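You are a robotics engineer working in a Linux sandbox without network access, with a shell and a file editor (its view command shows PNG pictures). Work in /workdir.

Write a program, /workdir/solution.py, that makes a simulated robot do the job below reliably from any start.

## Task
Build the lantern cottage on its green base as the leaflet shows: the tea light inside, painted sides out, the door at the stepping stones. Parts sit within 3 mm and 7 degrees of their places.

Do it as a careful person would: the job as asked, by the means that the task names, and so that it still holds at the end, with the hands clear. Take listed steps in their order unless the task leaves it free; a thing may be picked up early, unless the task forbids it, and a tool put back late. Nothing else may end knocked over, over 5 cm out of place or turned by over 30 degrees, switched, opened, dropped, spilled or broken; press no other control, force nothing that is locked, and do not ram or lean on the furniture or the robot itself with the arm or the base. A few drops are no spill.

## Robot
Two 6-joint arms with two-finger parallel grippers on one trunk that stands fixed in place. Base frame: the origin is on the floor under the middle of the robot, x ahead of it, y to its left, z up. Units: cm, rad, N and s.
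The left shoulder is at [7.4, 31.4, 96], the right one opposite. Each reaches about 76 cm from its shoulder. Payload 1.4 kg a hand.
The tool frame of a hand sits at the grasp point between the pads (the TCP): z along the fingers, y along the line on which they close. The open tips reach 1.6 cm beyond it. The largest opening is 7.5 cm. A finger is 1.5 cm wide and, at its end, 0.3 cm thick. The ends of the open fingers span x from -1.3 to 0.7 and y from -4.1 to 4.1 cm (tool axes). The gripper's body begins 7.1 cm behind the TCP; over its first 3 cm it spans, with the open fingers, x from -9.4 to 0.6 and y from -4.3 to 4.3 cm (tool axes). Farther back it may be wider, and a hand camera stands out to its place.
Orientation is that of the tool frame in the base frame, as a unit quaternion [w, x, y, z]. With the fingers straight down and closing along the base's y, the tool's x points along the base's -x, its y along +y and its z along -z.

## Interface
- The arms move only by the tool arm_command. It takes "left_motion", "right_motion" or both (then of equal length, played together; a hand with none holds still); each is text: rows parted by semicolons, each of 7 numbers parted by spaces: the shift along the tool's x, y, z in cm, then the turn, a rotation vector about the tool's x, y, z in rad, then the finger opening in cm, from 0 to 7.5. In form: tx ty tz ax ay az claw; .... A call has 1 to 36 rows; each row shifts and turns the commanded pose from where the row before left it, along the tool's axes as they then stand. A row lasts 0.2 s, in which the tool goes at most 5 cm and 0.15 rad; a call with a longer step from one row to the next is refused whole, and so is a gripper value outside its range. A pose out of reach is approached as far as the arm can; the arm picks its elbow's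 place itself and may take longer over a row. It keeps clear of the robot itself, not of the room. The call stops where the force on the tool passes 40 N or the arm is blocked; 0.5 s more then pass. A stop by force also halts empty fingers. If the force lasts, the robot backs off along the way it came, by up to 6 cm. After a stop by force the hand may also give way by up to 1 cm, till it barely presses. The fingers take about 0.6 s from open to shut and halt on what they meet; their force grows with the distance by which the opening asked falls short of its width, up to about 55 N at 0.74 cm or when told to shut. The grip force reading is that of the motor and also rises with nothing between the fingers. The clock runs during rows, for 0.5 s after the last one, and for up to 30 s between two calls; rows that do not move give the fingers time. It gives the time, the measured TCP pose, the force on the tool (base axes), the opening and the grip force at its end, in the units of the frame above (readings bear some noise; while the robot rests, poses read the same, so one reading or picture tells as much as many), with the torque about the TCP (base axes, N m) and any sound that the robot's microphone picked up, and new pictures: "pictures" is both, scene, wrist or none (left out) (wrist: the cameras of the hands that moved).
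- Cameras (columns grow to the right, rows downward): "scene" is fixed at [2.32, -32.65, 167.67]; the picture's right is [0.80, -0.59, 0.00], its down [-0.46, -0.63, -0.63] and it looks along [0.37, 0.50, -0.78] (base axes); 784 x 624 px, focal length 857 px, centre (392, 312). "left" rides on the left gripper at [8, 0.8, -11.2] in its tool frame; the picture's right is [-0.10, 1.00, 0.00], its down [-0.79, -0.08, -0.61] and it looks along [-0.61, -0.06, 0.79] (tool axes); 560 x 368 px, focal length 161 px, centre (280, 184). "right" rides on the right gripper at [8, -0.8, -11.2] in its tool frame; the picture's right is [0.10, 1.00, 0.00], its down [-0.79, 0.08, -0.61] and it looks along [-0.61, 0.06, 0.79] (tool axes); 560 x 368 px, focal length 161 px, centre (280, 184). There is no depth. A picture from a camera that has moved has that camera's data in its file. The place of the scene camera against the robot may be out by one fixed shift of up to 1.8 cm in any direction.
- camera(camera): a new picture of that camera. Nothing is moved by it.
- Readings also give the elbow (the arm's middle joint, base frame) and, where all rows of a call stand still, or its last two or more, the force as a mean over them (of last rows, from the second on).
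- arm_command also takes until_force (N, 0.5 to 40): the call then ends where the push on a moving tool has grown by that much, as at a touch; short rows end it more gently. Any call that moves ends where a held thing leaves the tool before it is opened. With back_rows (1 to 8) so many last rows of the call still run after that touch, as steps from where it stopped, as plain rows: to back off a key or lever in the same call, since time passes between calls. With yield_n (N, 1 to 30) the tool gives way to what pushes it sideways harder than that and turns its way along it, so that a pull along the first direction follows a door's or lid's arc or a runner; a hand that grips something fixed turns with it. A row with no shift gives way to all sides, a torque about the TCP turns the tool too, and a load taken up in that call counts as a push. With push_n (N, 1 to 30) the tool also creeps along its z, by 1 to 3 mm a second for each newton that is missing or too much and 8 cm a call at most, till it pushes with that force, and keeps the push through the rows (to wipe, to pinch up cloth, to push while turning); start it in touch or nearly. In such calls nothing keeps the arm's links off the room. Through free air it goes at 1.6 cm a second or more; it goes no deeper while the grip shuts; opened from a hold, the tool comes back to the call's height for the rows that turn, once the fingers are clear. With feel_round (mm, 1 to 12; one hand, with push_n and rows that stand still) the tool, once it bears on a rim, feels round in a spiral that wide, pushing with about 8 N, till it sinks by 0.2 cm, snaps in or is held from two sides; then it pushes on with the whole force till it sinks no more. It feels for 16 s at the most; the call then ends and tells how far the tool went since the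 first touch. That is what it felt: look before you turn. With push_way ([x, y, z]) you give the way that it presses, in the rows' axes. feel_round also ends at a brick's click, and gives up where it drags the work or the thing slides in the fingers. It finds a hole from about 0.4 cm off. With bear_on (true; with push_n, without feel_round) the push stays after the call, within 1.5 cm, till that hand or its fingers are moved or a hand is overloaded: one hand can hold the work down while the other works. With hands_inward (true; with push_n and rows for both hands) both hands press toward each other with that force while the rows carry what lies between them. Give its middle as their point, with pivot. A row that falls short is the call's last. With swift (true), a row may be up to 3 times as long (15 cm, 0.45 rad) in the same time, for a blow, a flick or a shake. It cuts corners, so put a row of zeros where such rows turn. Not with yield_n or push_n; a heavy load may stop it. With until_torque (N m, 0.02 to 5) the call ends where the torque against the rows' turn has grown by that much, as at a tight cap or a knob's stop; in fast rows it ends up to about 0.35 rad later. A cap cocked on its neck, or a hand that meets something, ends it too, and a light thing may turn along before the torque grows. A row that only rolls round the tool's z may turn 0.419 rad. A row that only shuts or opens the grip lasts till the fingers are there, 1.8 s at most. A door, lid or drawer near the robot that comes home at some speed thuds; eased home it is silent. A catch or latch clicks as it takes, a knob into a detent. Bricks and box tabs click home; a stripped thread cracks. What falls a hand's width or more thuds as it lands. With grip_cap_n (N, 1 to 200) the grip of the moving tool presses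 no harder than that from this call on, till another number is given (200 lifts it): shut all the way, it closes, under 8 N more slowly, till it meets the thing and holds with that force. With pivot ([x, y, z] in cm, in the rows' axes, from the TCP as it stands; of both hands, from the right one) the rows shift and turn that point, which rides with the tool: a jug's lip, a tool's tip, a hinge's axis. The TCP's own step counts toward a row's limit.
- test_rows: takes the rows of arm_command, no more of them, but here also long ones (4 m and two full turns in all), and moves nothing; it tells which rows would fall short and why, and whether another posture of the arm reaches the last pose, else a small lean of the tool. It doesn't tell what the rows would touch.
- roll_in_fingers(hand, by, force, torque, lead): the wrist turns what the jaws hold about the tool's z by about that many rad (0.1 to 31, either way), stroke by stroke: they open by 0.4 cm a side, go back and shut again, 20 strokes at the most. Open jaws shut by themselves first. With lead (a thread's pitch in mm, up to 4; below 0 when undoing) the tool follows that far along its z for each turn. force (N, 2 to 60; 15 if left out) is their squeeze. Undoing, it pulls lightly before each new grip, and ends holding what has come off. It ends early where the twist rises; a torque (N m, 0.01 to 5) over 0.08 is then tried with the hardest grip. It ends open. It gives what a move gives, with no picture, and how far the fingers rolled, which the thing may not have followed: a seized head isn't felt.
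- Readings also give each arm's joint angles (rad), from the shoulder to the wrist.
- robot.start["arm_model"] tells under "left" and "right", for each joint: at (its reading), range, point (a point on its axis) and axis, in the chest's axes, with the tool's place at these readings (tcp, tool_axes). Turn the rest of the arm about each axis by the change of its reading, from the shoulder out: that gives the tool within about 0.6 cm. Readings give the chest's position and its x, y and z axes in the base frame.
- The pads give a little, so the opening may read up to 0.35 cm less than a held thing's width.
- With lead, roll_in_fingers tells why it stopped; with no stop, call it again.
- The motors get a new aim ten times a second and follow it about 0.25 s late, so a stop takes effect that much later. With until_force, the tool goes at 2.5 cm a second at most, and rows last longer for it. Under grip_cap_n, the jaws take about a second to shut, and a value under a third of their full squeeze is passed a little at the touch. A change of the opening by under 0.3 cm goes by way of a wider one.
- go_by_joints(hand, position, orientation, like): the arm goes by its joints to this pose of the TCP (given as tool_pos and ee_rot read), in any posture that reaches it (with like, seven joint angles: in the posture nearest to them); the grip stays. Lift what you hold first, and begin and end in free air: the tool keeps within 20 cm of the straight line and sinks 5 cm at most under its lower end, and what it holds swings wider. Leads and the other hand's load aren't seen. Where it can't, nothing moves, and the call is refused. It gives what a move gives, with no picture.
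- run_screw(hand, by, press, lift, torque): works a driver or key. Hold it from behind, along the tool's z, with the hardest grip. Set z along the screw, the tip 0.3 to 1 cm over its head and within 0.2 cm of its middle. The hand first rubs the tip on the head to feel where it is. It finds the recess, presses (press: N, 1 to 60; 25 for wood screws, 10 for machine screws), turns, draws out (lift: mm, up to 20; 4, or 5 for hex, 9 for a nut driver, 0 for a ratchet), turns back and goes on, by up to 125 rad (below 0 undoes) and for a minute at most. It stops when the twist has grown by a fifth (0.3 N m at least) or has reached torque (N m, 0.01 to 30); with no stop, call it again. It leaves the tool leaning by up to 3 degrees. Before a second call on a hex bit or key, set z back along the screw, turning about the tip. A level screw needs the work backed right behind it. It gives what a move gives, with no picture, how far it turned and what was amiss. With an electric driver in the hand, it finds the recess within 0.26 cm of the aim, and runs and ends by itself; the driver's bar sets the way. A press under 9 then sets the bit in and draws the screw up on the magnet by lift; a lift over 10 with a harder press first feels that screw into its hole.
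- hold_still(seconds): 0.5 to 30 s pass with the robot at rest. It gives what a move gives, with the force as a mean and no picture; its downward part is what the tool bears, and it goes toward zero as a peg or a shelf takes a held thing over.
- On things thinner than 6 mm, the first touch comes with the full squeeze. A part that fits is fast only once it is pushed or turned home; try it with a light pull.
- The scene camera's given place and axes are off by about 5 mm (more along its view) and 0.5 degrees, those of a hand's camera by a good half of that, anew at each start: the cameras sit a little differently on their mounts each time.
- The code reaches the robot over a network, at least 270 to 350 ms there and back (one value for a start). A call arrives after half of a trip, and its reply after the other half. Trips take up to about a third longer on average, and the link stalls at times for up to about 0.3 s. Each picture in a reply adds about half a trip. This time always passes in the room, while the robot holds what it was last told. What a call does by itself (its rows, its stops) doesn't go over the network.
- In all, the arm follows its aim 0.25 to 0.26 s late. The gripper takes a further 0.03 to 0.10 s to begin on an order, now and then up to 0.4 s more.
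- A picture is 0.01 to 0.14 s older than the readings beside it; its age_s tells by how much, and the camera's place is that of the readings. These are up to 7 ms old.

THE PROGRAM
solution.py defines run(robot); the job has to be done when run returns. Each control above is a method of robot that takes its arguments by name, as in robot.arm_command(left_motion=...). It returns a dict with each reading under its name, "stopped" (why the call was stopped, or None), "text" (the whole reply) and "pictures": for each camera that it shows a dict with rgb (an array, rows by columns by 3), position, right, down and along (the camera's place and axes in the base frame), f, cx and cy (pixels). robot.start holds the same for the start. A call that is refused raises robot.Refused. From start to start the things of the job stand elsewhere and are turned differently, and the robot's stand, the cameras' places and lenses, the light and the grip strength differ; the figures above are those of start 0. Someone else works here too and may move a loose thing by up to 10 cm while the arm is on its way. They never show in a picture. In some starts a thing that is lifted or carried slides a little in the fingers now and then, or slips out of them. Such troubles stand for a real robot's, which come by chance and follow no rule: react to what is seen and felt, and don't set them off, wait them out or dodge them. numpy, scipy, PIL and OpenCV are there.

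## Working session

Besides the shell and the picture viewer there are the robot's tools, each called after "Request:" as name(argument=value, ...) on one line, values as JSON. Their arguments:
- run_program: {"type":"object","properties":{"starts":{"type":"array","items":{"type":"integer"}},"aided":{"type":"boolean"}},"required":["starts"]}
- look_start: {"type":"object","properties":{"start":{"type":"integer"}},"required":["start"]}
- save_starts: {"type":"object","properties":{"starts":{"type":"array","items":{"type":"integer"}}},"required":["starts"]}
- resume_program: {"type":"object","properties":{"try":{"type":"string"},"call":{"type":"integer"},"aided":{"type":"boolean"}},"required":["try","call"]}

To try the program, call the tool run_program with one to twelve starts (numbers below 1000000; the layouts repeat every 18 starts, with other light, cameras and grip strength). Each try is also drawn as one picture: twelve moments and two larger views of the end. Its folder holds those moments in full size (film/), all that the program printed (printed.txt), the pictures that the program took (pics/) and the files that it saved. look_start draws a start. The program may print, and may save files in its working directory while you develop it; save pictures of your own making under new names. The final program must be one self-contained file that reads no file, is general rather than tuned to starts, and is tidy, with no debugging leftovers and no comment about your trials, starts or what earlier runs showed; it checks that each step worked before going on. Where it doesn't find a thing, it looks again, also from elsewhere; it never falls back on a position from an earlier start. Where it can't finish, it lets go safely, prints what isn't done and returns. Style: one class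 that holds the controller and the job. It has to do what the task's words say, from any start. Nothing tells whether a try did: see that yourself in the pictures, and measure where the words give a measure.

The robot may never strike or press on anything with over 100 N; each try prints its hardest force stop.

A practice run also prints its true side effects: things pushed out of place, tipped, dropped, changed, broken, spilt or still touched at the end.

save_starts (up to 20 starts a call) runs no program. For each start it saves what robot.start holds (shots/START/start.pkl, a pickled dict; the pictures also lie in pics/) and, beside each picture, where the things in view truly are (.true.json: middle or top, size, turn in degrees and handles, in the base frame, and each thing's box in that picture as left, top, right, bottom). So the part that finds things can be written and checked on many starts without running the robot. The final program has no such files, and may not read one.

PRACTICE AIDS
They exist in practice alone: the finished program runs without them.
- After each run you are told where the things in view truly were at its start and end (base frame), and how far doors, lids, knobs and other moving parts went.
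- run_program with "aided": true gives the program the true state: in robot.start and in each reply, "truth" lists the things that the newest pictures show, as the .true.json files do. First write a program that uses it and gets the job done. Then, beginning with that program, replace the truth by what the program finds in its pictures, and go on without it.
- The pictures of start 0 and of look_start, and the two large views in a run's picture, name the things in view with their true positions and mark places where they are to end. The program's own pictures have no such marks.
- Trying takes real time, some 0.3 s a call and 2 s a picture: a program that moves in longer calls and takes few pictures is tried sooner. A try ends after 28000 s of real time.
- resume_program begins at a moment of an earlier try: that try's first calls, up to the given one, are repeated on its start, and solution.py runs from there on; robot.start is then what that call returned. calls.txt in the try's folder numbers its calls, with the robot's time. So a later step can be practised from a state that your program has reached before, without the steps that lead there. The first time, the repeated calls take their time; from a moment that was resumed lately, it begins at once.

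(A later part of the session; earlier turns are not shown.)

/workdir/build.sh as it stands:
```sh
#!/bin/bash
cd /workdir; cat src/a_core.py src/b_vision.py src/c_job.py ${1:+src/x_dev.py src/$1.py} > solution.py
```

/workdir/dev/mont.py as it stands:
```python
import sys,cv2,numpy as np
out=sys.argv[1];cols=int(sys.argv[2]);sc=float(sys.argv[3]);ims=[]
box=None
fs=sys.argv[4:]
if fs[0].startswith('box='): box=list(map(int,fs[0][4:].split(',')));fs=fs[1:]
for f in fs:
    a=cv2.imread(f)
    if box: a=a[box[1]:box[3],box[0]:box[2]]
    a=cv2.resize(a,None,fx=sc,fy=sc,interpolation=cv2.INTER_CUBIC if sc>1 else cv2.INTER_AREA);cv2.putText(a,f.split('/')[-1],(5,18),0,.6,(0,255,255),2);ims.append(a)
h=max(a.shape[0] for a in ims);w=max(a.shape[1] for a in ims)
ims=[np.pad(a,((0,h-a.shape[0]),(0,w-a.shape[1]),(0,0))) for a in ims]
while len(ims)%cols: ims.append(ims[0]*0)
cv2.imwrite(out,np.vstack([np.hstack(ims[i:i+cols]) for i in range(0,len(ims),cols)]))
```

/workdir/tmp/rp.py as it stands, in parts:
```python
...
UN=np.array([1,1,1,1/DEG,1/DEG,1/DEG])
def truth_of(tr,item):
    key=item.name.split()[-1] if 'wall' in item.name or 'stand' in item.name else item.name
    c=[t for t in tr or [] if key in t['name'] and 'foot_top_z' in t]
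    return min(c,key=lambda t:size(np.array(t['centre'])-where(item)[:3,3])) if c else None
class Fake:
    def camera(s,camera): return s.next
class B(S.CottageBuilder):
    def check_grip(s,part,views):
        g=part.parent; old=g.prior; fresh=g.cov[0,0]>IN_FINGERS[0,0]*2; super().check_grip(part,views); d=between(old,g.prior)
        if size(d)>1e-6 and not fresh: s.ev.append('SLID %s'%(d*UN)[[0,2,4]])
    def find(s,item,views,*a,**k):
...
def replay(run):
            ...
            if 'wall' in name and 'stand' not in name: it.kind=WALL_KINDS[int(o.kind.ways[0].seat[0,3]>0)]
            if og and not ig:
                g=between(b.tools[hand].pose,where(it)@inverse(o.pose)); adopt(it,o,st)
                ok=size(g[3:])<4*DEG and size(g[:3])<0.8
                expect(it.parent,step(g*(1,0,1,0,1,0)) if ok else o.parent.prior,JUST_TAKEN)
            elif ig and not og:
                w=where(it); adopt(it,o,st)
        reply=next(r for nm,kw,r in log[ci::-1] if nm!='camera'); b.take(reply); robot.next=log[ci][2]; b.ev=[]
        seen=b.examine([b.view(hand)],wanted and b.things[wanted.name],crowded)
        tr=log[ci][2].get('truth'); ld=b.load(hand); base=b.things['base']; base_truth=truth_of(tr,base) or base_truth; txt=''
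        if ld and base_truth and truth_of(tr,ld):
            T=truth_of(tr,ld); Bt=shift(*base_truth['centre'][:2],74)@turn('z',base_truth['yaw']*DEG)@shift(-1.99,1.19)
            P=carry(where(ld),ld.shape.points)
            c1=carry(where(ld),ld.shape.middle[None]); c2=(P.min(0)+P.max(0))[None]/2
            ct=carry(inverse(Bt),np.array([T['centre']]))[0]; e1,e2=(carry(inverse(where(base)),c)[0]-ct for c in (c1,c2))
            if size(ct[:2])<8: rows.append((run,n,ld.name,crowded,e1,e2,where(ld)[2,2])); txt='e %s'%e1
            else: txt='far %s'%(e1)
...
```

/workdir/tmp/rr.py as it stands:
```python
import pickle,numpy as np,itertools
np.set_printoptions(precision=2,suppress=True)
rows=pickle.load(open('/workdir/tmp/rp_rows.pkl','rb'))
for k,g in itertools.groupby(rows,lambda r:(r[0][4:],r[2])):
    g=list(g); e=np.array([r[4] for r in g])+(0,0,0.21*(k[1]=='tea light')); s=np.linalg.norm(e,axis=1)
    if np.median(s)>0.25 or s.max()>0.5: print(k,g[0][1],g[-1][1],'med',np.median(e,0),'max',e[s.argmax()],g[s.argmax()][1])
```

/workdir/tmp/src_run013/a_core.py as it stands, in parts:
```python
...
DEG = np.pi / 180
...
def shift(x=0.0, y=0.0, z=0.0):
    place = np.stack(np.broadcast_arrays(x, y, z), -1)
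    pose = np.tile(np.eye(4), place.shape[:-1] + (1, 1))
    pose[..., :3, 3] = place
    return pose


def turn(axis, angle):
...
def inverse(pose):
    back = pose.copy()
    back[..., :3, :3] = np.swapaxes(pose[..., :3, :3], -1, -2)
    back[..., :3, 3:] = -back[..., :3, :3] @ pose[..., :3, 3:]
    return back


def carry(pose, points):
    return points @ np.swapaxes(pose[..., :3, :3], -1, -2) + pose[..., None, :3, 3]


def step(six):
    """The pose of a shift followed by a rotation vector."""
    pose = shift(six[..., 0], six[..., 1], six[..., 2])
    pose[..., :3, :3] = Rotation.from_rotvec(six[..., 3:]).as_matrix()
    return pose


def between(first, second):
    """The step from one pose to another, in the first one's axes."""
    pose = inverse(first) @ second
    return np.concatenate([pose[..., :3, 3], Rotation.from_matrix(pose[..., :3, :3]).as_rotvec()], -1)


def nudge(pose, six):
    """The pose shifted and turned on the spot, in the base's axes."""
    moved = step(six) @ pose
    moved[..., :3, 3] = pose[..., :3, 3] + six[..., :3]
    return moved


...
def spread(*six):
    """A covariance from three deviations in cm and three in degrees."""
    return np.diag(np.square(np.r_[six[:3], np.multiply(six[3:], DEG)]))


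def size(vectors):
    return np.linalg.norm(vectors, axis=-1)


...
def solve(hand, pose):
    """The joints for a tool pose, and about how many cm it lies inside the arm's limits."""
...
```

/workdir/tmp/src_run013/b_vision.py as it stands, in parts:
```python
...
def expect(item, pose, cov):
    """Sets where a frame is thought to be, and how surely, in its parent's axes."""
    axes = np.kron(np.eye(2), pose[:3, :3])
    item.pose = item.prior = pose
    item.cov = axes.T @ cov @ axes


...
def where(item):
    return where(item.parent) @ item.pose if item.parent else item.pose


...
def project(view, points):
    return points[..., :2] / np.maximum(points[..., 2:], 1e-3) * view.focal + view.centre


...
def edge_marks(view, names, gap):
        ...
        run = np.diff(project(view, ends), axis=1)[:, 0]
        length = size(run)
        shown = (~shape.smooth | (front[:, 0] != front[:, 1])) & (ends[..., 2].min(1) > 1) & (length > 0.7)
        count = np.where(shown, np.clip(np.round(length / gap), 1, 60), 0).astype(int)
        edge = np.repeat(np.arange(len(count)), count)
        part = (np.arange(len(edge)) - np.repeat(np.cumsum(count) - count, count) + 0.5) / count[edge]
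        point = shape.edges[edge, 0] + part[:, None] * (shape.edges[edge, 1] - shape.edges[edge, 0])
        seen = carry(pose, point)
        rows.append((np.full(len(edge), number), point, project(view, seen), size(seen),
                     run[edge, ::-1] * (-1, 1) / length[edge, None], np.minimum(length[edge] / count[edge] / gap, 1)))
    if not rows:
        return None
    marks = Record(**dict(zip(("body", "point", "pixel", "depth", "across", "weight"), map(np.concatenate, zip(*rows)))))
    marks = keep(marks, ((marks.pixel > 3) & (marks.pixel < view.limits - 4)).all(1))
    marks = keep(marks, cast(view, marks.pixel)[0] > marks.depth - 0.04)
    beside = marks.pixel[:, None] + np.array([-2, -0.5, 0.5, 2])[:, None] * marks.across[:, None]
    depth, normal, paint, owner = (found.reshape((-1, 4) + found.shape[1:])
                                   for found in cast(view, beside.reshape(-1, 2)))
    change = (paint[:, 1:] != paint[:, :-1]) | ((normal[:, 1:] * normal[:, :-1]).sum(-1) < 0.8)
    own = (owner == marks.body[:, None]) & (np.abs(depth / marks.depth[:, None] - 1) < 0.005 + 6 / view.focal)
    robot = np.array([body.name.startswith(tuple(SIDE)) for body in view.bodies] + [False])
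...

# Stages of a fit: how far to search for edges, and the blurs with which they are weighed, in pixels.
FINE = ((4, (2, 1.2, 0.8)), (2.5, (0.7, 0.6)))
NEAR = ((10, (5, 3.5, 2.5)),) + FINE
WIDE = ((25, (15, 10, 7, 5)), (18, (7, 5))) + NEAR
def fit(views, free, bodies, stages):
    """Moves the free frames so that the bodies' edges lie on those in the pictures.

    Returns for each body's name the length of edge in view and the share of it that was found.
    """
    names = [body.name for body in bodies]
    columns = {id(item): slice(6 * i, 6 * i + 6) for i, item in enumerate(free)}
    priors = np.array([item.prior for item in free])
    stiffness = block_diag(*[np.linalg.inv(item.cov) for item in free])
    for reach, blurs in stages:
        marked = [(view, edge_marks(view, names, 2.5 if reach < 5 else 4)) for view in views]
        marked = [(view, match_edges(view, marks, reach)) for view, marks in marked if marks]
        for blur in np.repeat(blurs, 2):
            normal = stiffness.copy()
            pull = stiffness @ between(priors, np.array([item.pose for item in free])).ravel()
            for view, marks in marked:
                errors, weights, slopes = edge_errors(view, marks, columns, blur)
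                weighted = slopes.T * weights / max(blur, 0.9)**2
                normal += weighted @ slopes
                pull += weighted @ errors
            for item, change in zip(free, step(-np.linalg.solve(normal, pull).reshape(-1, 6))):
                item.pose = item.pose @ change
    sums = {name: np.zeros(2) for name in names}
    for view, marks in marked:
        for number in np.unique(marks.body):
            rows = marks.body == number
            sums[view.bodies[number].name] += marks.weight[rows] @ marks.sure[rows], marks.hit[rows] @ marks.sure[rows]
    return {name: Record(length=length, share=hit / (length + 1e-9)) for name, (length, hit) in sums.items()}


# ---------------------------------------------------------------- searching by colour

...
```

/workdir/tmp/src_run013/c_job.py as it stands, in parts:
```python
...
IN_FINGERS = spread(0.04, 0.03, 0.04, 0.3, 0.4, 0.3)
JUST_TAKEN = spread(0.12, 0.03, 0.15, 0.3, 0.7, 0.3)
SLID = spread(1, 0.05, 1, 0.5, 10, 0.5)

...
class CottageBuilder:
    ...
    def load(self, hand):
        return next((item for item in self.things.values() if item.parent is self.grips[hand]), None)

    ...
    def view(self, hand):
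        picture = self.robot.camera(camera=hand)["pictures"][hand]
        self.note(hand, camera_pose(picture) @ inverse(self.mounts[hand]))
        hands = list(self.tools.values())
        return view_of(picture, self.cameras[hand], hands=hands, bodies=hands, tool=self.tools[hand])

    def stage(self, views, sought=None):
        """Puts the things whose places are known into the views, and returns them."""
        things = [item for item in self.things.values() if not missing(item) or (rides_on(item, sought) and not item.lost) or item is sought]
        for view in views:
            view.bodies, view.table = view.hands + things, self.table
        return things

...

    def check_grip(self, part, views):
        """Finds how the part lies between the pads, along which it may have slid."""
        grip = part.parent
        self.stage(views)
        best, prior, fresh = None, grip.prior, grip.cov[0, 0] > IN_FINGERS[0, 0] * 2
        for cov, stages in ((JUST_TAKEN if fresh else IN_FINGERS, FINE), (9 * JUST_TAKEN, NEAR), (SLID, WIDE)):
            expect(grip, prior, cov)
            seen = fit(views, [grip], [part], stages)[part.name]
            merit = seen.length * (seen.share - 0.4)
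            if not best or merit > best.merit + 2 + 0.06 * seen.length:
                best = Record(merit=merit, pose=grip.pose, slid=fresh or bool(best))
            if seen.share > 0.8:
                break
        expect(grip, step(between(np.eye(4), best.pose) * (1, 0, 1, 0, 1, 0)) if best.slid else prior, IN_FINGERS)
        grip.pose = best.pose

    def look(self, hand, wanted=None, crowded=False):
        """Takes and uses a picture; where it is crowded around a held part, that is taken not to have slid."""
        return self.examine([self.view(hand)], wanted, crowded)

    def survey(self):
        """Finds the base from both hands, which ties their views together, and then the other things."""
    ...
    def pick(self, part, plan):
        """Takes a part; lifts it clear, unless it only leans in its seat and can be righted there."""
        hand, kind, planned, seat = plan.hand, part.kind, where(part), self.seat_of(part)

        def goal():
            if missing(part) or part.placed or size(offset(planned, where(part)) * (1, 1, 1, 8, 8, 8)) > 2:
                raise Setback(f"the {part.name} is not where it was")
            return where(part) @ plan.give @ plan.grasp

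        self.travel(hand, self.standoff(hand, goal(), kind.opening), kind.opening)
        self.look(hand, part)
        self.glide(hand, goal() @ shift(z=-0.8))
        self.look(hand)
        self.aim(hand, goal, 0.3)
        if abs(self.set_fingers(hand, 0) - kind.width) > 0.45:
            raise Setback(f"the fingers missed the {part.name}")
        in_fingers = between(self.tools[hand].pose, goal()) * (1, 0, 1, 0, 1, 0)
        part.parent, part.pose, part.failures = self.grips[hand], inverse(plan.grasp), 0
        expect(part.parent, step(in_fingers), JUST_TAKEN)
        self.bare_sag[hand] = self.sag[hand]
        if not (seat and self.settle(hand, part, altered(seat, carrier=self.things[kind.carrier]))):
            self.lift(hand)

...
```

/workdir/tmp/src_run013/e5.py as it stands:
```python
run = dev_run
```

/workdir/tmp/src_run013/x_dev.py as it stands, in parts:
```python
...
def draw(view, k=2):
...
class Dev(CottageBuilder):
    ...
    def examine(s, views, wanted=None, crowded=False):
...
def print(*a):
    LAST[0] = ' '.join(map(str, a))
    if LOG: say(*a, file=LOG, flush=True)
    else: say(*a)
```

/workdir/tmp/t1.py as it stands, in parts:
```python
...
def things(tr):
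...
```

```bash
cd /workdir && python - <<'E'
import re
p='src/b_vision.py'; s=open(p).read()
s=s.replace('''        rows.append((np.full(len(edge), number), point, project(view, seen), size(seen),''','''        rows.append((np.full(len(edge), number), edge + 1000 * number, point, project(view, seen), size(seen),''')
s=s.replace('''zip(("body", "point",''','''zip(("body", "edge", "point",''')
s=s.replace('''                weighted = slopes.T * weights / max(blur, 0.9)**2
                normal += weighted @ slopes
                pull += weighted @ errors
''','''                terms = evidence(view, marks, np.c_[slopes, errors], weights / max(blur, 0.9)**2)
                normal += terms[:-1, :-1]
                pull += terms[:-1, -1]
''')
s=s.replace('''# Stages of a fit:''','''BIAS = (0.3, 0.02)
def evidence(view, marks, rows, weights):
    """The weighted products of the marks' rows, allowing for each edge to be a little off as a whole."""
    firsts = np.flatnonzero(np.diff(marks.edge, prepend=-1))
    weighted = rows * weights[:, None]
    shared = np.add.reduceat(weighted, firsts)
    doubt = BIAS[0]**2 + (BIAS[1] * view.focal / marks.depth[firsts])**2
    return weighted.T @ rows - shared.T / (np.add.reduceat(weights, firsts) + 1 / doubt) @ shared


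# Stages of a fit:''')
open(p,'w').write(s)
E
export OMP_NUM_THREADS=1 OPENBLAS_NUM_THREADS=1; python tmp/rp.py 013_start{0,1,2,3,4,5,6,7}; python tmp/rr.py; cut -c5-170 tmp/rp_events.txt | grep -v "start7 L\(7\|8\|9\|1[0-9][0-9]\)" | grep "SLID\|PLACED"
```

```text
tea      n  46 mean [ 0.03  0.03 -0.23] rms [0.13 0.14 0.23] p90 0.38 max 0.43
window   n 104 mean [-0.    0.01 -0.05] rms [0.14 0.05 0.2 ] p90 0.35 max 0.94
wall     n 126 mean [ 0.   -0.   -0.01] rms [0.05 0.15 0.16] p90 0.37 max 0.60
door     n  35 mean [ 0.04  0.   -0.03] rms [0.09 0.06 0.15] p90 0.28 max 0.45
roof     n  84 mean [ 0.04  0.   -0.09] rms [0.06 0.08 0.1 ] p90 0.18 max 0.28
chimney  n  36 mean [ 0.05  0.08 -0.09] rms [0.14 0.18 0.12] p90 0.34 max 0.41
         n 431 mean [ 0.02  0.01 -0.07] rms [0.1  0.12 0.17] p90 0.34 max 0.94
{'SLID': 17, 'find': 24, 'False': 0, 'True': 0}
('start0', 'window gable') 43 53 med [-0.03  0.13  0.38] max [ 0.54  0.18 -0.75] 49
('start0', 'door gable') 79 83 med [ 0.17 -0.09  0.2 ] max [ 0.2  -0.09  0.22] 82
('start1', 'first wall') 108 112 med [-0.02  0.42 -0.4 ] max [ 0.01  0.43 -0.41] 112
('start4', 'door gable') 83 87 med [ 0.1   0.04 -0.22] max [ 0.13  0.04 -0.27] 85
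('start4', 'chimney') 115 120 med [ 0.2   0.13 -0.12] max [ 0.2   0.18 -0.13] 116
('start5', 'first wall') 41 45 med [ 0.08  0.27 -0.35] max [ 0.1   0.33 -0.35] 44
('start5', 'chimney') 88 92 med [ 0.12  0.22 -0.17] max [ 0.04  0.32 -0.18] 91
('start6', 'tea light') 19 23 med [ 0.27 -0.08 -0.08] max [ 0.31 -0.08 -0.08] 22
('start6', 'chimney') 151 155 med [0.08 0.33 0.1 ] max [0.09 0.39 0.1 ] 151
('start7', 'second wall') 30 49 med [ 0.02 -0.15  0.28] max [ 0.03 -0.2   0.32] 47
start0 L49 window gable e [ 0.54  0.18 -0.75] SLID [0.7  1.4  8.51]
start1 L38 window gable e [-0.13  0.02 -0.02] SLID [ 0.21  0.23 -2.73]
start1 L88 second wall e [-0.   -0.02 -0.11] SLID [0.04 0.46 2.76]
start1 L108 first wall e [-0.02  0.42 -0.4 ] SLID [ 0.08  0.81 -0.08]
start1 L118 door gable e [ 0.06 -0.   -0.06] SLID [ 0.11  0.26 -1.94]
start3 L35 second wall e [-0.08 -0.08 -0.  ] SLID [0.2  0.21 1.78]
start3 L96 door gable e [-0.12 -0.01 -0.  ] SLID [ 0.42  0.29 -6.9 ]
start3 L115 roof e [ 0.02 -0.07 -0.07] find base [ 0.19 -0.02  0.04  1.26]; SLID [ 0.28  0.21 -0.56]
start4 L83 door gable e [-0.04  0.01 -0.12] SLID [ 0.15  0.45 -3.13]
start4 L84 door gable e [ 0.07  0.06 -0.2 ] SLID [-0.03  0.18  0.22]
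start5 L41 first wall e [ 0.05  0.24 -0.31] SLID [0.56 1.07 0.89]
start5 L51 door gable far [-0.09 -0.11  0.16] SLID [ 0.27  0.44 -5.64]
start5 L79 roof e [-0.01  0.07 -0.07] SLID [ 0.28  0.63 -0.98]
start6 L30 window gable e [ 0.16  0.05 -0.1 ] SLID [ 0.49  0.15 -2.39]
start6 L88 second wall e [-0.05  0.21  0.  ] SLID [ 0.18 -0.06 -1.85]
start6 L108 roof e [ 0.03  0.04 -0.11] SLID [-0.08  0.42  0.81]
start7 L37 second wall e [ 0.08 -0.19  0.28] SLID [-0.43 -0.22  8.34]
```

```bash
cd /workdir && python - <<'E'
p='tmp/rp.py'; s=open(p).read()
s=s.replace("class Fake:","""dev=open('/workdir/src/x_dev.py').read(); exec(dev[dev.index('def draw'):dev.index('def six')])
PICS=os.environ.get('PICS','').split()
class Fake:""")
s=s.replace("seen=b.examine([b.view(hand)],wanted and b.things[wanted.name],crowded)","""vw=b.view(hand); seen=b.examine([vw],wanted and b.things[wanted.name],crowded)
        tag='%s_%d'%(run.split('start')[1],n)
        if tag in PICS: cv2.imwrite('/workdir/tmp/s%s.jpg'%tag,draw(vw))
        if PICS and n>=max([int(t.split('_')[1]) for t in PICS if t.split('_')[0]==tag.split('_')[0]]+[0]): break""")
open(p,'w').write(s)
E
export OMP_NUM_THREADS=1 OPENBLAS_NUM_THREADS=1; PICS="0_48 0_49 1_107 1_108 5_40 5_41 7_35 7_37" python tmp/rp.py 013_start{1,0,5,7} >/dev/null; python dev/mont.py tmp/m.png 2 0.55 tmp/s{0_48,0_49,1_107,1_108,5_40,5_41,7_35,7_37}.jpg
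```

```text
(no output)
```

View /workdir/tmp/m.png

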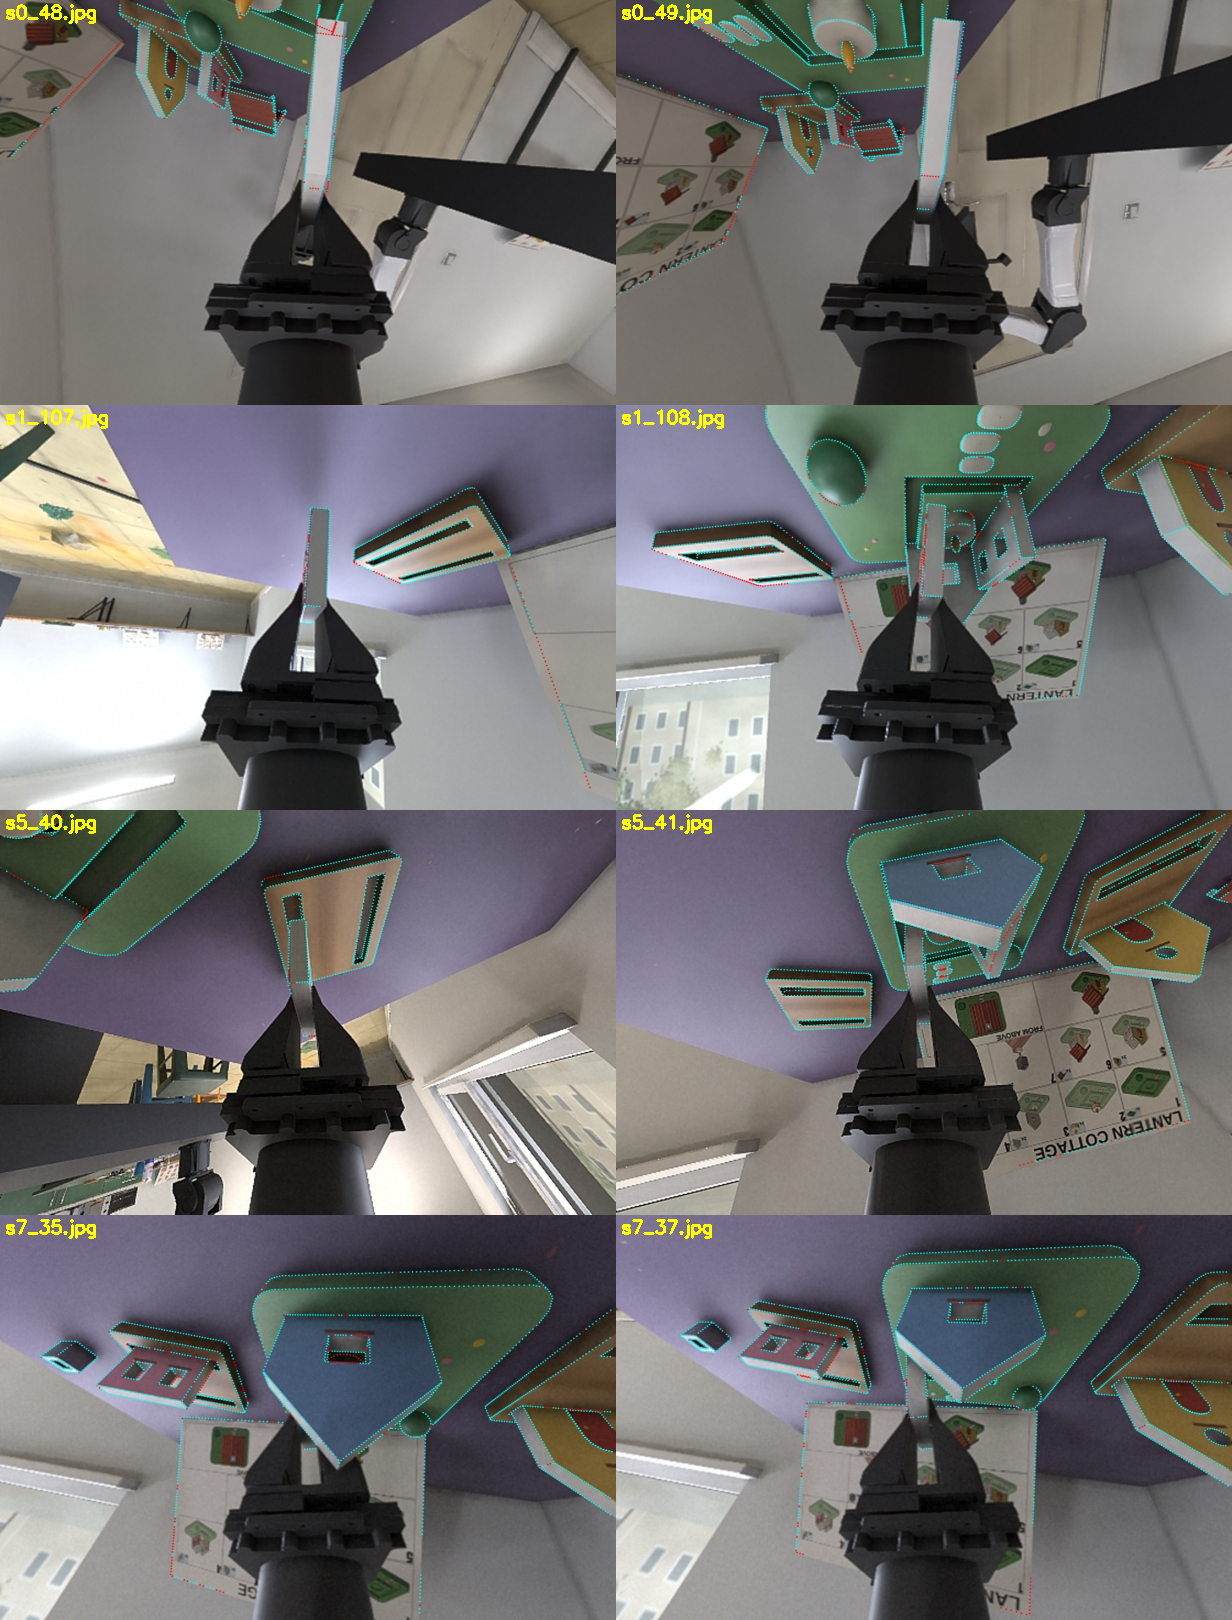

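```bash
cd /workdir && cat > tmp/sl.py <<'E'
import sys,pickle,types,numpy as np
sys.argv=[sys.argv[0],'x']
exec(open('/workdir/tmp/rp.py').read().split("class Fake")[0])
cases={0:[43],1:[38,88,108,118],3:[35,96,115],4:[83],5:[41,51,79],6:[30,88,108],7:[30]}
for s,ls in cases.items():
    run=f'013_start{s}'; log=pickle.load(open(f'/workdir/runs/{run}/log.pkl','rb')); snaps,_=pickle.load(open(f'/workdir/runs/{run}/snaps.pkl','rb'))
    sn={n:(ci,x) for n,ci,x in snaps}
    for L in ls:
        out=[]
        for n in (L-1,L,L+1):
            ci,(st,v,_,_)=sn[n]; h=v.tool.name; st2=sn[n+1][1][0]
            rd,er=st2['errors'][h][-1]; tool=nudge(rd,er)
            ld=next(i for i in st['things'].values() if i.parent and 'grip' in i.parent.name)
            tr=log[ci][2]['truth']; T=truth_of(tr,ld); 
            bt=next(t for c in range(ci,-1,-1) for t in [truth_of(log[c][2].get('truth'),st['things']['base'])] if t)
            Bt=shift(*bt['centre'][:2],74)@turn('z',bt['yaw']*DEG)@shift(-1.99,1.19)
            c=carry(inverse(tool)@where(st2['things']['base'])@inverse(Bt),np.array([T['centre']]))[0]
            out.append((c,-tool[2,:3],T.get('tilt')))
        print(s,L,ld.name,'c',out[0][0],'d',out[1][0]-out[0][0],out[2][0]-out[0][0],'g',out[0][1],'tilt',out[0][2],out[1][2])
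E
python tmp/sl.py
```

```text
0 43 window gable c [ 2.55 -0.1   0.54] d [0.42 0.07 0.33] [0.47 0.1  0.34] g [ 0.86 -0.39  0.32] tilt 23 9
1 38 window gable c [ 1.73 -0.15  1.42] d [ 0.19  0.18 -0.16] [ 0.13  0.18 -0.18] g [ 0.77 -0.    0.64] tilt 0 11
1 88 second wall c [1.35 0.05 1.64] d [-0.06 -0.04  0.1 ] [-0.05 -0.01  0.05] g [0.57 0.22 0.8 ] tilt 13 11
1 108 first wall c [1.4  0.06 1.1 ] d [-0.13  0.02  0.42] [-0.14  0.    0.48] g [0.64 0.   0.77] tilt 0 10
1 118 door gable c [-0.15 -0.07  1.67] d [0.03 0.07 0.28] [0.06 0.04 0.26] g [-0.01  0.08  1.  ] tilt 4 10
3 35 second wall c [-0.23  0.04  2.08] d [ 0.25 -0.11  0.27] [ 0.33 -0.05  0.27] g [ 0.49 -0.01  0.87] tilt 1 10
3 96 door gable c [0.93 0.   2.04] d [ 0.09 -0.02 -0.03] [ 0.04 -0.01 -0.04] g [0.52 0.15 0.84] tilt 13 14
3 115 roof c [2.73 0.11 2.22] d [0.23 0.08 0.27] [0.25 0.07 0.28] g [0.74 0.   0.67] tilt 3 2
4 83 door gable c [0.58 0.26 1.91] d [ 0.08 -0.24  0.21] [ 0.14 -0.25  0.27] g [ 0.35 -0.09  0.93] tilt 4 12
5 41 first wall c [ 0.68 -0.11  1.51] d [0.32 0.1  0.89] [0.28 0.04 0.86] g [ 0.34 -0.23  0.91] tilt 13 10
5 51 door gable c [0.59 0.1  1.77] d [ 0.12 -0.25  0.7 ] [ 0.15 -0.12  0.59] g [ 0.35 -0.    0.94] tilt 0 6
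5 79 roof c [ 0.58 -0.42  3.44] d [0.58 0.44 0.44] [0.59 0.35 0.43] g [ 0.34 -0.01  0.94] tilt 1 1
6 30 window gable c [ 2.64 -0.17  0.95] d [0.4  0.15 0.18] [0.5  0.16 0.13] g [0.93 0.07 0.36] tilt 4 10
6 88 second wall c [0.6  0.   1.57] d [ 0.    0.06 -0.04] [ 0.06 -0.03 -0.04] g [ 0.33 -0.17  0.93] tilt 10 11
6 108 roof c [-1.62 -0.06  3.25] d [0.28 0.09 0.36] [0.36 0.06 0.36] g [-0.35  0.01  0.94] tilt 1 1
7 30 second wall c [0.52 0.15 1.59] d [ 0.22 -0.2  -0.11] [ 0.19 -0.24 -0.07] g [ 0.34 -0.03  0.94] tilt 1 9
```

```bash
cd /workdir && sed -n 1,110p src/a_core.py
```

```text
"""Builds the lantern cottage with two soft arms.

Every thing of the kit has a small solid model. The models are fitted to the edges in the
cameras' pictures, which tells both where the things are and how far each hand truly lies from
its reading. Units are cm and rad; a pose is a 4 x 4 matrix, and most functions take stacks.
"""
from itertools import permutations, product
from types import SimpleNamespace as Record

import cv2
import numpy as np
from scipy.linalg import block_diag
from scipy.sparse.csgraph import dijkstra
from scipy.spatial.transform import Rotation

DEG = np.pi / 180
TABLE = 74.0
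SIDE = {"left": 1, "right": -1}
OTHER = {"left": "right", "right": "left"}
OPEN = 7.5


# ---------------------------------------------------------------- poses

def shift(x=0.0, y=0.0, z=0.0):
    place = np.stack(np.broadcast_arrays(x, y, z), -1)
    pose = np.tile(np.eye(4), place.shape[:-1] + (1, 1))
    pose[..., :3, 3] = place
    return pose


def turn(axis, angle):
    i, j = {"x": (1, 2), "y": (2, 0), "z": (0, 1)}[axis]
    pose = np.tile(np.eye(4), np.shape(angle) + (1, 1))
    pose[..., i, i] = pose[..., j, j] = np.cos(angle)
    pose[..., j, i] = np.sin(angle)
    pose[..., i, j] = -np.sin(angle)
    return pose


def inverse(pose):
    back = pose.copy()
    back[..., :3, :3] = np.swapaxes(pose[..., :3, :3], -1, -2)
    back[..., :3, 3:] = -back[..., :3, :3] @ pose[..., :3, 3:]
    return back


def carry(pose, points):
    return points @ np.swapaxes(pose[..., :3, :3], -1, -2) + pose[..., None, :3, 3]


def step(six):
    """The pose of a shift followed by a rotation vector."""
    pose = shift(six[..., 0], six[..., 1], six[..., 2])
    pose[..., :3, :3] = Rotation.from_rotvec(six[..., 3:]).as_matrix()
    return pose


def between(first, second):
    """The step from one pose to another, in the first one's axes."""
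    pose = inverse(first) @ second
    return np.concatenate([pose[..., :3, 3], Rotation.from_matrix(pose[..., :3, :3]).as_rotvec()], -1)


def nudge(pose, six):
    """The pose shifted and turned on the spot, in the base's axes."""
    moved = step(six) @ pose
    moved[..., :3, 3] = pose[..., :3, 3] + six[..., :3]
    return moved


def offset(first, second):
    """The nudge that takes one pose to another."""
    spin = Rotation.from_matrix(second[..., :3, :3] @ np.swapaxes(first[..., :3, :3], -1, -2))
    return np.concatenate([second[..., :3, 3] - first[..., :3, 3], spin.as_rotvec()], -1)


def about(point, pose):
    """The pose's turn made about a point in place of the origin."""
    return shift(*point) @ pose @ inverse(shift(*point))


def spread(*six):
    """A covariance from three deviations in cm and three in degrees."""
    return np.diag(np.square(np.r_[six[:3], np.multiply(six[3:], DEG)]))


def size(vectors):
    return np.linalg.norm(vectors, axis=-1)


# ---------------------------------------------------------------- the arm

DOWN = np.diag([-1.0, 1.0, -1.0, 1.0])
UPPER_ARM, FOREARM, ELBOW_KINK = 26.4, np.hypot(24.5, 6.0), np.arctan2(6.0, 24.5)
JOINT_LOW = np.array([-1.6, -1.2, 0.24, -1.536, -1.536, -2.059])
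JOINT_HIGH = np.array([1.6, 1.9, 2.7, 1.536, 1.536, 2.059])
JOINT_FRICTION = np.array([0.17, 0.35, 0.3, 0.3, 0.25, 0.22]) * DEG  # how far a joint trails its command


def pointing(x, y, z, yaw=0.0, tilt=0.0):
    """A tool pose with the fingers down, tilted away from the hand's camera."""
    return shift(x, y, z) @ turn("z", yaw) @ turn("y", -tilt) @ DOWN


def links(hand, joints):
    """The frames of the elbow, the wrist's two bends and the tool."""
    q = np.moveaxis(joints, -1, 0)
    elbow = shift(6, 30 * SIDE[hand], 96) @ turn("z", q[0]) @ shift(2) @ turn("y", q[1]) @ shift(z=UPPER_ARM)
    pitch = elbow @ turn("y", q[2] - np.pi / 2) @ shift(24.5, 0, 6) @ turn("y", q[3] - np.pi / 2)
```

```bash
cd /workdir && python - <<'E'
p='src/b_vision.py'; s=open(p).read()
old=s[s.index('    sums = {name: np.zeros(2)'):s.index('# ---------------------------------------------------------------- searching by colour')]
new='''    sums = {name: np.zeros(3) for name in names}
    for view, marks in marked:
        firsts = np.flatnonzero(np.diff(marks.edge, prepend=-1))
        length, hit = (np.add.reduceat(values * marks.sure, firsts) for values in (marks.weight, marks.hit))
        for number, *values in zip(marks.body[firsts], length, hit, (hit - 0.4 * length) / (length + EDGE_FULL)):
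            sums[view.bodies[number].name] += values
    return {name: Record(length=length, share=hit / (length + 1e-9), votes=votes) for name, (length, hit, votes) in sums.items()}


'''
s=s.replace(old,new).replace("BIAS = (0.3, 0.02)","BIAS = (0.3, 0.02)\nEDGE_FULL = 3")
open(p,'w').write(s)
p='src/c_job.py'; s=open(p).read()
old=s[s.index('    def check_grip'):s.index('    def look(')]
new='''    def check_grip(self, part, views):
        """Finds how the part lies between the pads: as before, slid down by its weight, or pushed any way."""
        grip, best = part.parent, None
        self.stage(views)
        prior, fresh = grip.prior, grip.cov[0, 0] > IN_FINGERS[0, 0] * 2
        down = np.r_[-(prior @ part.pose)[:3, 2], 0, 0, 0] * IN_PADS
        guesses = [(0, 0, JUST_TAKEN if fresh else IN_FINGERS, FINE, 0), (0, 0, PUSHED, WIDE, COSTS[1])]
        guesses += [(0.4, angle, SLID + np.outer(down, down) * 0.3**2, NEAR, COSTS[0]) for angle in (0, -5, 5)]
        for sunk, angle, cov, stages, cost in guesses:
            expect(grip, nudge(prior, sunk * down), cov)
            grip.pose = grip.pose @ turn("y", angle * DEG)
            seen = fit(views, [grip], [part], stages)[part.name]
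            moved = between(grip.prior, grip.pose)
            merit = COSTS[2] * seen.votes - cost - moved @ np.linalg.solve(grip.cov, moved) / 2
            self.dbg.append((merit, seen.votes, seen.share, between(prior, grip.pose)))
            if not best or merit > best.merit:
                best = Record(merit=merit, pose=grip.pose, slid=fresh or cost > 0)
        expect(grip, step(between(np.eye(4), best.pose) * IN_PADS) if best.slid else prior, IN_FINGERS)
        grip.pose = best.pose

'''
s=s.replace(old,new).replace("SLID = spread(1, 0.05, 1, 0.5, 10, 0.5)","SLID = spread(0.13, 0.03, 0.13, 0.3, 4, 0.3)\nPUSHED = spread(0.5, 0.03, 0.5, 0.3, 8, 0.3)\nIN_PADS = np.array([1, 0, 1, 0, 1, 0])\nCOSTS = (2.5, 5, 4)")
s=s.replace("between(self.tools[hand].pose, goal()) * (1, 0, 1, 0, 1, 0)","between(self.tools[hand].pose, goal()) * IN_PADS")
open(p,'w').write(s)
p='tmp/rp.py'; s=open(p).read()
s=s.replace("g=part.parent; old=g.prior;","s.dbg=[]; g=part.parent; old=g.prior;")
s=s.replace("        if size(d)>1e-6 and not fresh: s.ev.append('SLID %s'%(d*UN)[[0,2,4]])","""        if (size(d)>1e-6 and not fresh) or size(d*(1,0,1,0,8,0))>0.3: s.ev.append('SLID%s %s'%('f'*int(fresh),(d*UN)[[0,2,4]]))
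        if s.dbg:
            k=1+int(np.argmax([x[0] for x in s.dbg[1:]])); gain=s.dbg[k][0]-s.dbg[0][0]
            if gain>-2: s.ev.append('gain %.1f h%d votes %.1f>%.1f share %.2f>%.2f %s'%(gain,k,s.dbg[0][1],s.dbg[k][1],s.dbg[0][2],s.dbg[k][2],(s.dbg[k][3]*UN)[[0,2,4]] if gain<0 else ''))""")
open(p,'w').write(s)
E
export OMP_NUM_THREADS=1 OPENBLAS_NUM_THREADS=1; python tmp/rp.py 013_start{0,1,2,3,4,5,6,7}; python tmp/rr.py; cut -c5-170 tmp/rp_events.txt | grep "SLID\|PLACED\|gain"
```

```text
tea      n  46 mean [ 0.03  0.03 -0.23] rms [0.13 0.14 0.23] p90 0.38 max 0.43
window   n 104 mean [-0.01  0.   -0.04] rms [0.09 0.04 0.06] p90 0.16 max 0.21
wall     n 126 mean [ 0.01 -0.01 -0.05] rms [0.04 0.1  0.09] p90 0.18 max 0.38
door     n  35 mean [ 0.02  0.   -0.03] rms [0.09 0.06 0.11] p90 0.25 max 0.32
roof     n  84 mean [ 0.04  0.   -0.09] rms [0.06 0.08 0.1 ] p90 0.18 max 0.28
chimney  n  36 mean [ 0.05  0.08 -0.09] rms [0.14 0.18 0.12] p90 0.34 max 0.42
         n 431 mean [ 0.02  0.01 -0.08] rms [0.08 0.1  0.12] p90 0.28 max 0.43
{'SLID': 16, 'find': 26, 'False': 0, 'True': 0}
('start0', 'door gable') 79 83 med [ 0.17 -0.09  0.2 ] max [ 0.2  -0.09  0.22] 82
('start3', 'chimney') 164 168 med [-0.22 -0.02 -0.14] max [-0.27 -0.03 -0.14] 167
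('start4', 'chimney') 115 120 med [ 0.2   0.12 -0.12] max [ 0.2   0.17 -0.14] 116
('start5', 'first wall') 41 45 med [ 0.07  0.18 -0.28] max [ 0.08  0.23 -0.28] 44
('start5', 'chimney') 88 92 med [ 0.12  0.21 -0.17] max [ 0.04  0.31 -0.17] 91
('start6', 'tea light') 19 23 med [ 0.27 -0.08 -0.08] max [ 0.31 -0.08 -0.08] 22
('start6', 'chimney') 151 155 med [0.07 0.34 0.1 ] max [0.09 0.39 0.1 ] 151
start0 L43 window gable e [ 0.04  0.02 -0.07] find base [-0.07  0.26  0.62  0.12]; SLID [ 0.44  0.15 -3.09]; gain 3.4 h2 votes 0.7>2.1 share 0.74>0.89 
start0 L78 door gable far [-0.13  0.09  0.1 ] gain -1.9 h4 votes 2.4>2.5 share 0.90>0.91 [-0.04  0.32  0.84]
start0 L79 door gable e [ 0.17 -0.1   0.15] gain -1.1 h2 votes 1.3>1.8 share 0.71>0.78 [ 0.05 -0.1  -1.92]
start0 L80 door gable e [ 0.12 -0.12  0.2 ] gain -0.8 h3 votes 1.1>1.4 share 0.65>0.70 [ 0.01  0.06 -1.52]
start1 L38 window gable e [-0.11  0.02 -0.01] SLID [ 0.22  0.2  -2.86]; gain 3.6 h4 votes 1.4>2.5 share 0.70>0.86 
start1 L80 second wall e [-0.09 -0.21  0.2 ] gain -0.5 h4 votes 1.1>1.4 share 0.59>0.68 [ 0.15  0.24 -4.22]
start1 L81 second wall e [ 0.01 -0.02 -0.1 ] SLID [ 0.15  0.29 -3.87]; gain 0.1 h2 votes 1.0>1.3 share 0.64>0.69 
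start1 L108 first wall e [ 0.06  0.1  -0.07] SLID [ 0.18  0.28 -3.07]; gain 2.4 h4 votes 1.2>1.8 share 0.62>0.74 
start1 L118 door gable e [ 0.03 -0.09  0.18] gain -1.0 h4 votes 1.3>1.8 share 0.72>0.83 [ 0.08  0.3  -1.77]
start1 L119 door gable e [ 0.03 -0.03 -0.12] SLID [ 0.08  0.3  -1.84]; gain 0.3 h3 votes 1.4>2.1 share 0.74>0.89 
start3 L35 second wall e [-0.08 -0.06 -0.02] SLID [0.18 0.24 1.93]; gain 2.3 h3 votes 1.0>2.1 share 0.71>0.85 
start3 L46 first wall far [ 0.16 -0.03  0.07] SLIDf [ 0.39  1.02 -2.99]; gain 5.2 h3 votes 0.1>2.6 share 0.65>0.94 
start3 L55 first wall far [-0.02  0.06 -0.05] gain -1.9 h2 votes 1.0>1.0 share 0.71>0.72 [0.15 0.21 1.18]
start3 L74 first wall far [-0.13  0.01 -0.05] gain -0.1 h3 votes 1.1>1.5 share 0.68>0.72 [ 0.07  0.12 -0.8 ]
start3 L75 first wall far [-0.35  0.14  0.02] gain -0.6 h2 votes -0.1>0.5 share 0.51>0.58 [ 0.08  0.1  -0.9 ]
start3 L95 door gable e [-0.06  0.02 -0.04] SLID [ 0.4   0.34 -6.59]; gain 0.4 h3 votes 1.5>2.6 share 0.64>0.79 
start3 L115 roof e [ 0.03 -0.07 -0.07] find base [ 0.19 -0.01  0.04  1.28]; SLID [ 0.28  0.22 -0.57]; gain 35.9 h3 votes -1.5>6.2 share 0.29>0.81 
start4 L62 second wall e [ 0.07 -0.12  0.09] gain -1.9 h3 votes 1.5>1.6 share 0.80>0.83 [ 0.1   0.06 -3.71]
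start4 L63 second wall e [ 0.01 -0.13  0.13] gain -1.4 h3 votes 1.7>1.9 share 0.82>0.86 [ 0.09  0.22 -2.64]
start4 L83 door gable e [-0.05  0.01 -0.12] SLID [ 0.15  0.45 -3.24]; gain 1.5 h4 votes 1.2>2.1 share 0.71>0.82 
start4 L95 roof far [-0.33  0.71  0.01] SLIDf [-0.46 -0.36  2.26]; gain 40.5 h1 votes -1.3>9.7 share 0.26>0.89 
start5 L41 first wall e [ 0.04  0.16 -0.26] SLID [ 0.49  1.04 -0.26]; gain 1.2 h3 votes 0.5>2.2 share 0.62>0.88 
start5 L51 door gable far [-0.09 -0.1   0.15] SLID [ 0.26  0.46 -5.8 ]; gain 3.2 h3 votes 1.5>2.4 share 0.74>0.90 
start5 L79 roof e [-0.01  0.06 -0.07] SLID [ 0.28  0.63 -0.98]; gain 55.1 h4 votes 1.4>10.4 share 0.45>0.87 
start6 L30 window gable e [ 0.16  0.05 -0.1 ] SLID [ 0.49  0.15 -2.39]; gain 9.0 h3 votes 0.6>2.5 share 0.67>0.80 
start6 L57 window gable far [-0.06  0.01 -0.02] gain -1.6 h3 votes 1.7>1.7 share 0.73>0.75 [0.02 0.04 1.61]
start6 L87 second wall e [0.   0.07 0.06] gain -0.7 h2 votes 0.3>0.9 share 0.51>0.58 [ 0.02  0.17 -2.59]
start6 L88 second wall e [-0.05  0.08  0.  ] gain -1.1 h3 votes 0.6>1.0 share 0.53>0.66 [ 0.06  0.1  -2.53]
start6 L107 roof far [-0.1   0.24  0.1 ] gain -1.4 h4 votes 1.8>1.9 share 0.77>0.78 [-0.15  0.12 -0.98]
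start6 L108 roof e [ 0.03  0.04 -0.11] SLID [-0.08  0.43  0.88]; gain 5.2 h3 votes 1.5>3.3 share 0.72>0.83 
```

```bash
cd /workdir && cut -c5-170 tmp/rp_events.txt | grep "find" | sed 's/; SLID.*//' ; export OMP_NUM_THREADS=1 OPENBLAS_NUM_THREADS=1; PICS="0_43 0_79 1_104 1_140 3_164 5_88" python tmp/rp.py 013_start{1,3,0,5} >/dev/null; python dev/mont.py tmp/m.png 2 0.55 tmp/s{0_43,0_79,1_104,1_140,3_164,5_88}.jpg; python tmp/v.py 013_start3 163 165 sv; python tmp/v.py 013_start5 87 89 sv;  python tmp/v.py 013_start1 139 141 sv
```

```text
start0 L11   find roof none
start0 L36   find window gable's stand none
start0 L43 window gable e [ 0.04  0.02 -0.07] find base [-0.07  0.26  0.62  0.12]
start1 L58   find chimney none
start1 L140 chimney e [ 0.05  0.08 -0.17] find base [-0.08  0.05  0.07 -1.17]
start3 L115 roof e [ 0.03 -0.07 -0.07] find base [ 0.19 -0.01  0.04  1.28]
start3 L124 roof e [-0.03 -0.15 -0.02] find base [ 0.03 -0.05  0.01  0.28]
start3 L144 roof e [-0.01 -0.1  -0.03] find base [ 0.02 -0.05  0.03  0.04]
start3 L164 chimney e [-0.09 -0.07 -0.03] find base [ 0.49  0.69 -0.39  2.59]
start5 L88 chimney e [ 0.13  0.21 -0.14] find base [-0.11 -0.27  0.22 -0.19]
start5 L93   find base [-0.   -0.06  0.    0.  ]
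start7 L71   find door gable none
start7 L72   find door gable [ -0.01  -0.21  -0.03 180.  ]
start7 L83   find door gable none
start7 L88   find door gable none
start7 L92   find door gable none
start7 L103   find door gable [ -0.36  -0.46   0.13 179.54]
start7 L113   find door gable [  -0.01   -0.57   -0.01 -179.85]
start7 L123   find door gable [   0.1    -1.84    0.24 -179.01]
start7 L133   find door gable [ -0.2   -0.75   0.05 179.98]
start7 L154   find door gable [ 0.01 -0.22 -0.04  0.06]
start7 L156   find door gable [   0.      0.21    0.11 -179.9 ]
start7 L167   find door gable [   0.04   -0.27    0.06 -179.8 ]
start7 L168   find door gable [ -0.18   0.4    0.05 179.53]
start7 L169   find door gable [   0.15   -0.46   -0.06 -178.86]
start7 L179   find door gable [   0.07   -0.57    0.5  -179.26]
 163 c365 s[-.02 .06 -.06 0.1 -0.0 0.4] leaflet 30 .54, chimney 43 .84
   width 2.21
PLACE chimney right way 9 c365
   find base (13,) {} merit 98 at [53.22 -4.51 75.56] moved [-1.02 -1.10 1.56 -1.51 0.17 -1.55]
 164 c367 s[-.83 -.28 .22 -0.3 -1.8 -1.0] leaflet 41 .44, WG's stand 14 .20, chimney 46 .86
   find WG's stand (13,) {} merit 12 at [ 56.39 -23.63  74.05] moved [-0.48 -1.13 0.05 -0.84 -0.07 176.93]
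 165 c369 s[-.06 -.05 -.00 0.1 -0.3 -0.1] leaflet 37 .50, chimney 46 .91
 87 c205 s[-.01 -.01 -.13 0.0 -0.0 0.0] chimney 37 .86
   width 2.24
PLACE chimney right way 1 c205
   find base (13,) {} merit 103 at [45.48 11.58 74.4 ] moved [-0.35 -0.61 0.38 -2.66 -0.01 0.34]
 88 c207 s[-.06 -.17 -.36 -0.2 -0.7 -0.3] chimney 22 .91
 89 c209 s[-.01 -.02 -.02 -0.1 -0.1 -0.0] chimney 31 .93
 139 c317 s[.08 .03 -.06 0.0 -0.3 0.0] WG's stand 23 .64, chimney 29 .69
   width 2.24
PLACE chimney left way 5 c317
   find base (13,) {} merit 42 at [56.11  4.2  74.  ] moved [0.12 -0.09 -0.00 0.13 0.76 -0.53]
 140 c319 s[-.07 -.01 .12 0.4 -0.9 -0.2] chimney 34 .91
 141 c321 s[.01 .03 -.00 0.0 -0.0 0.0] leaflet 72 .62, chimney 34 .91
```

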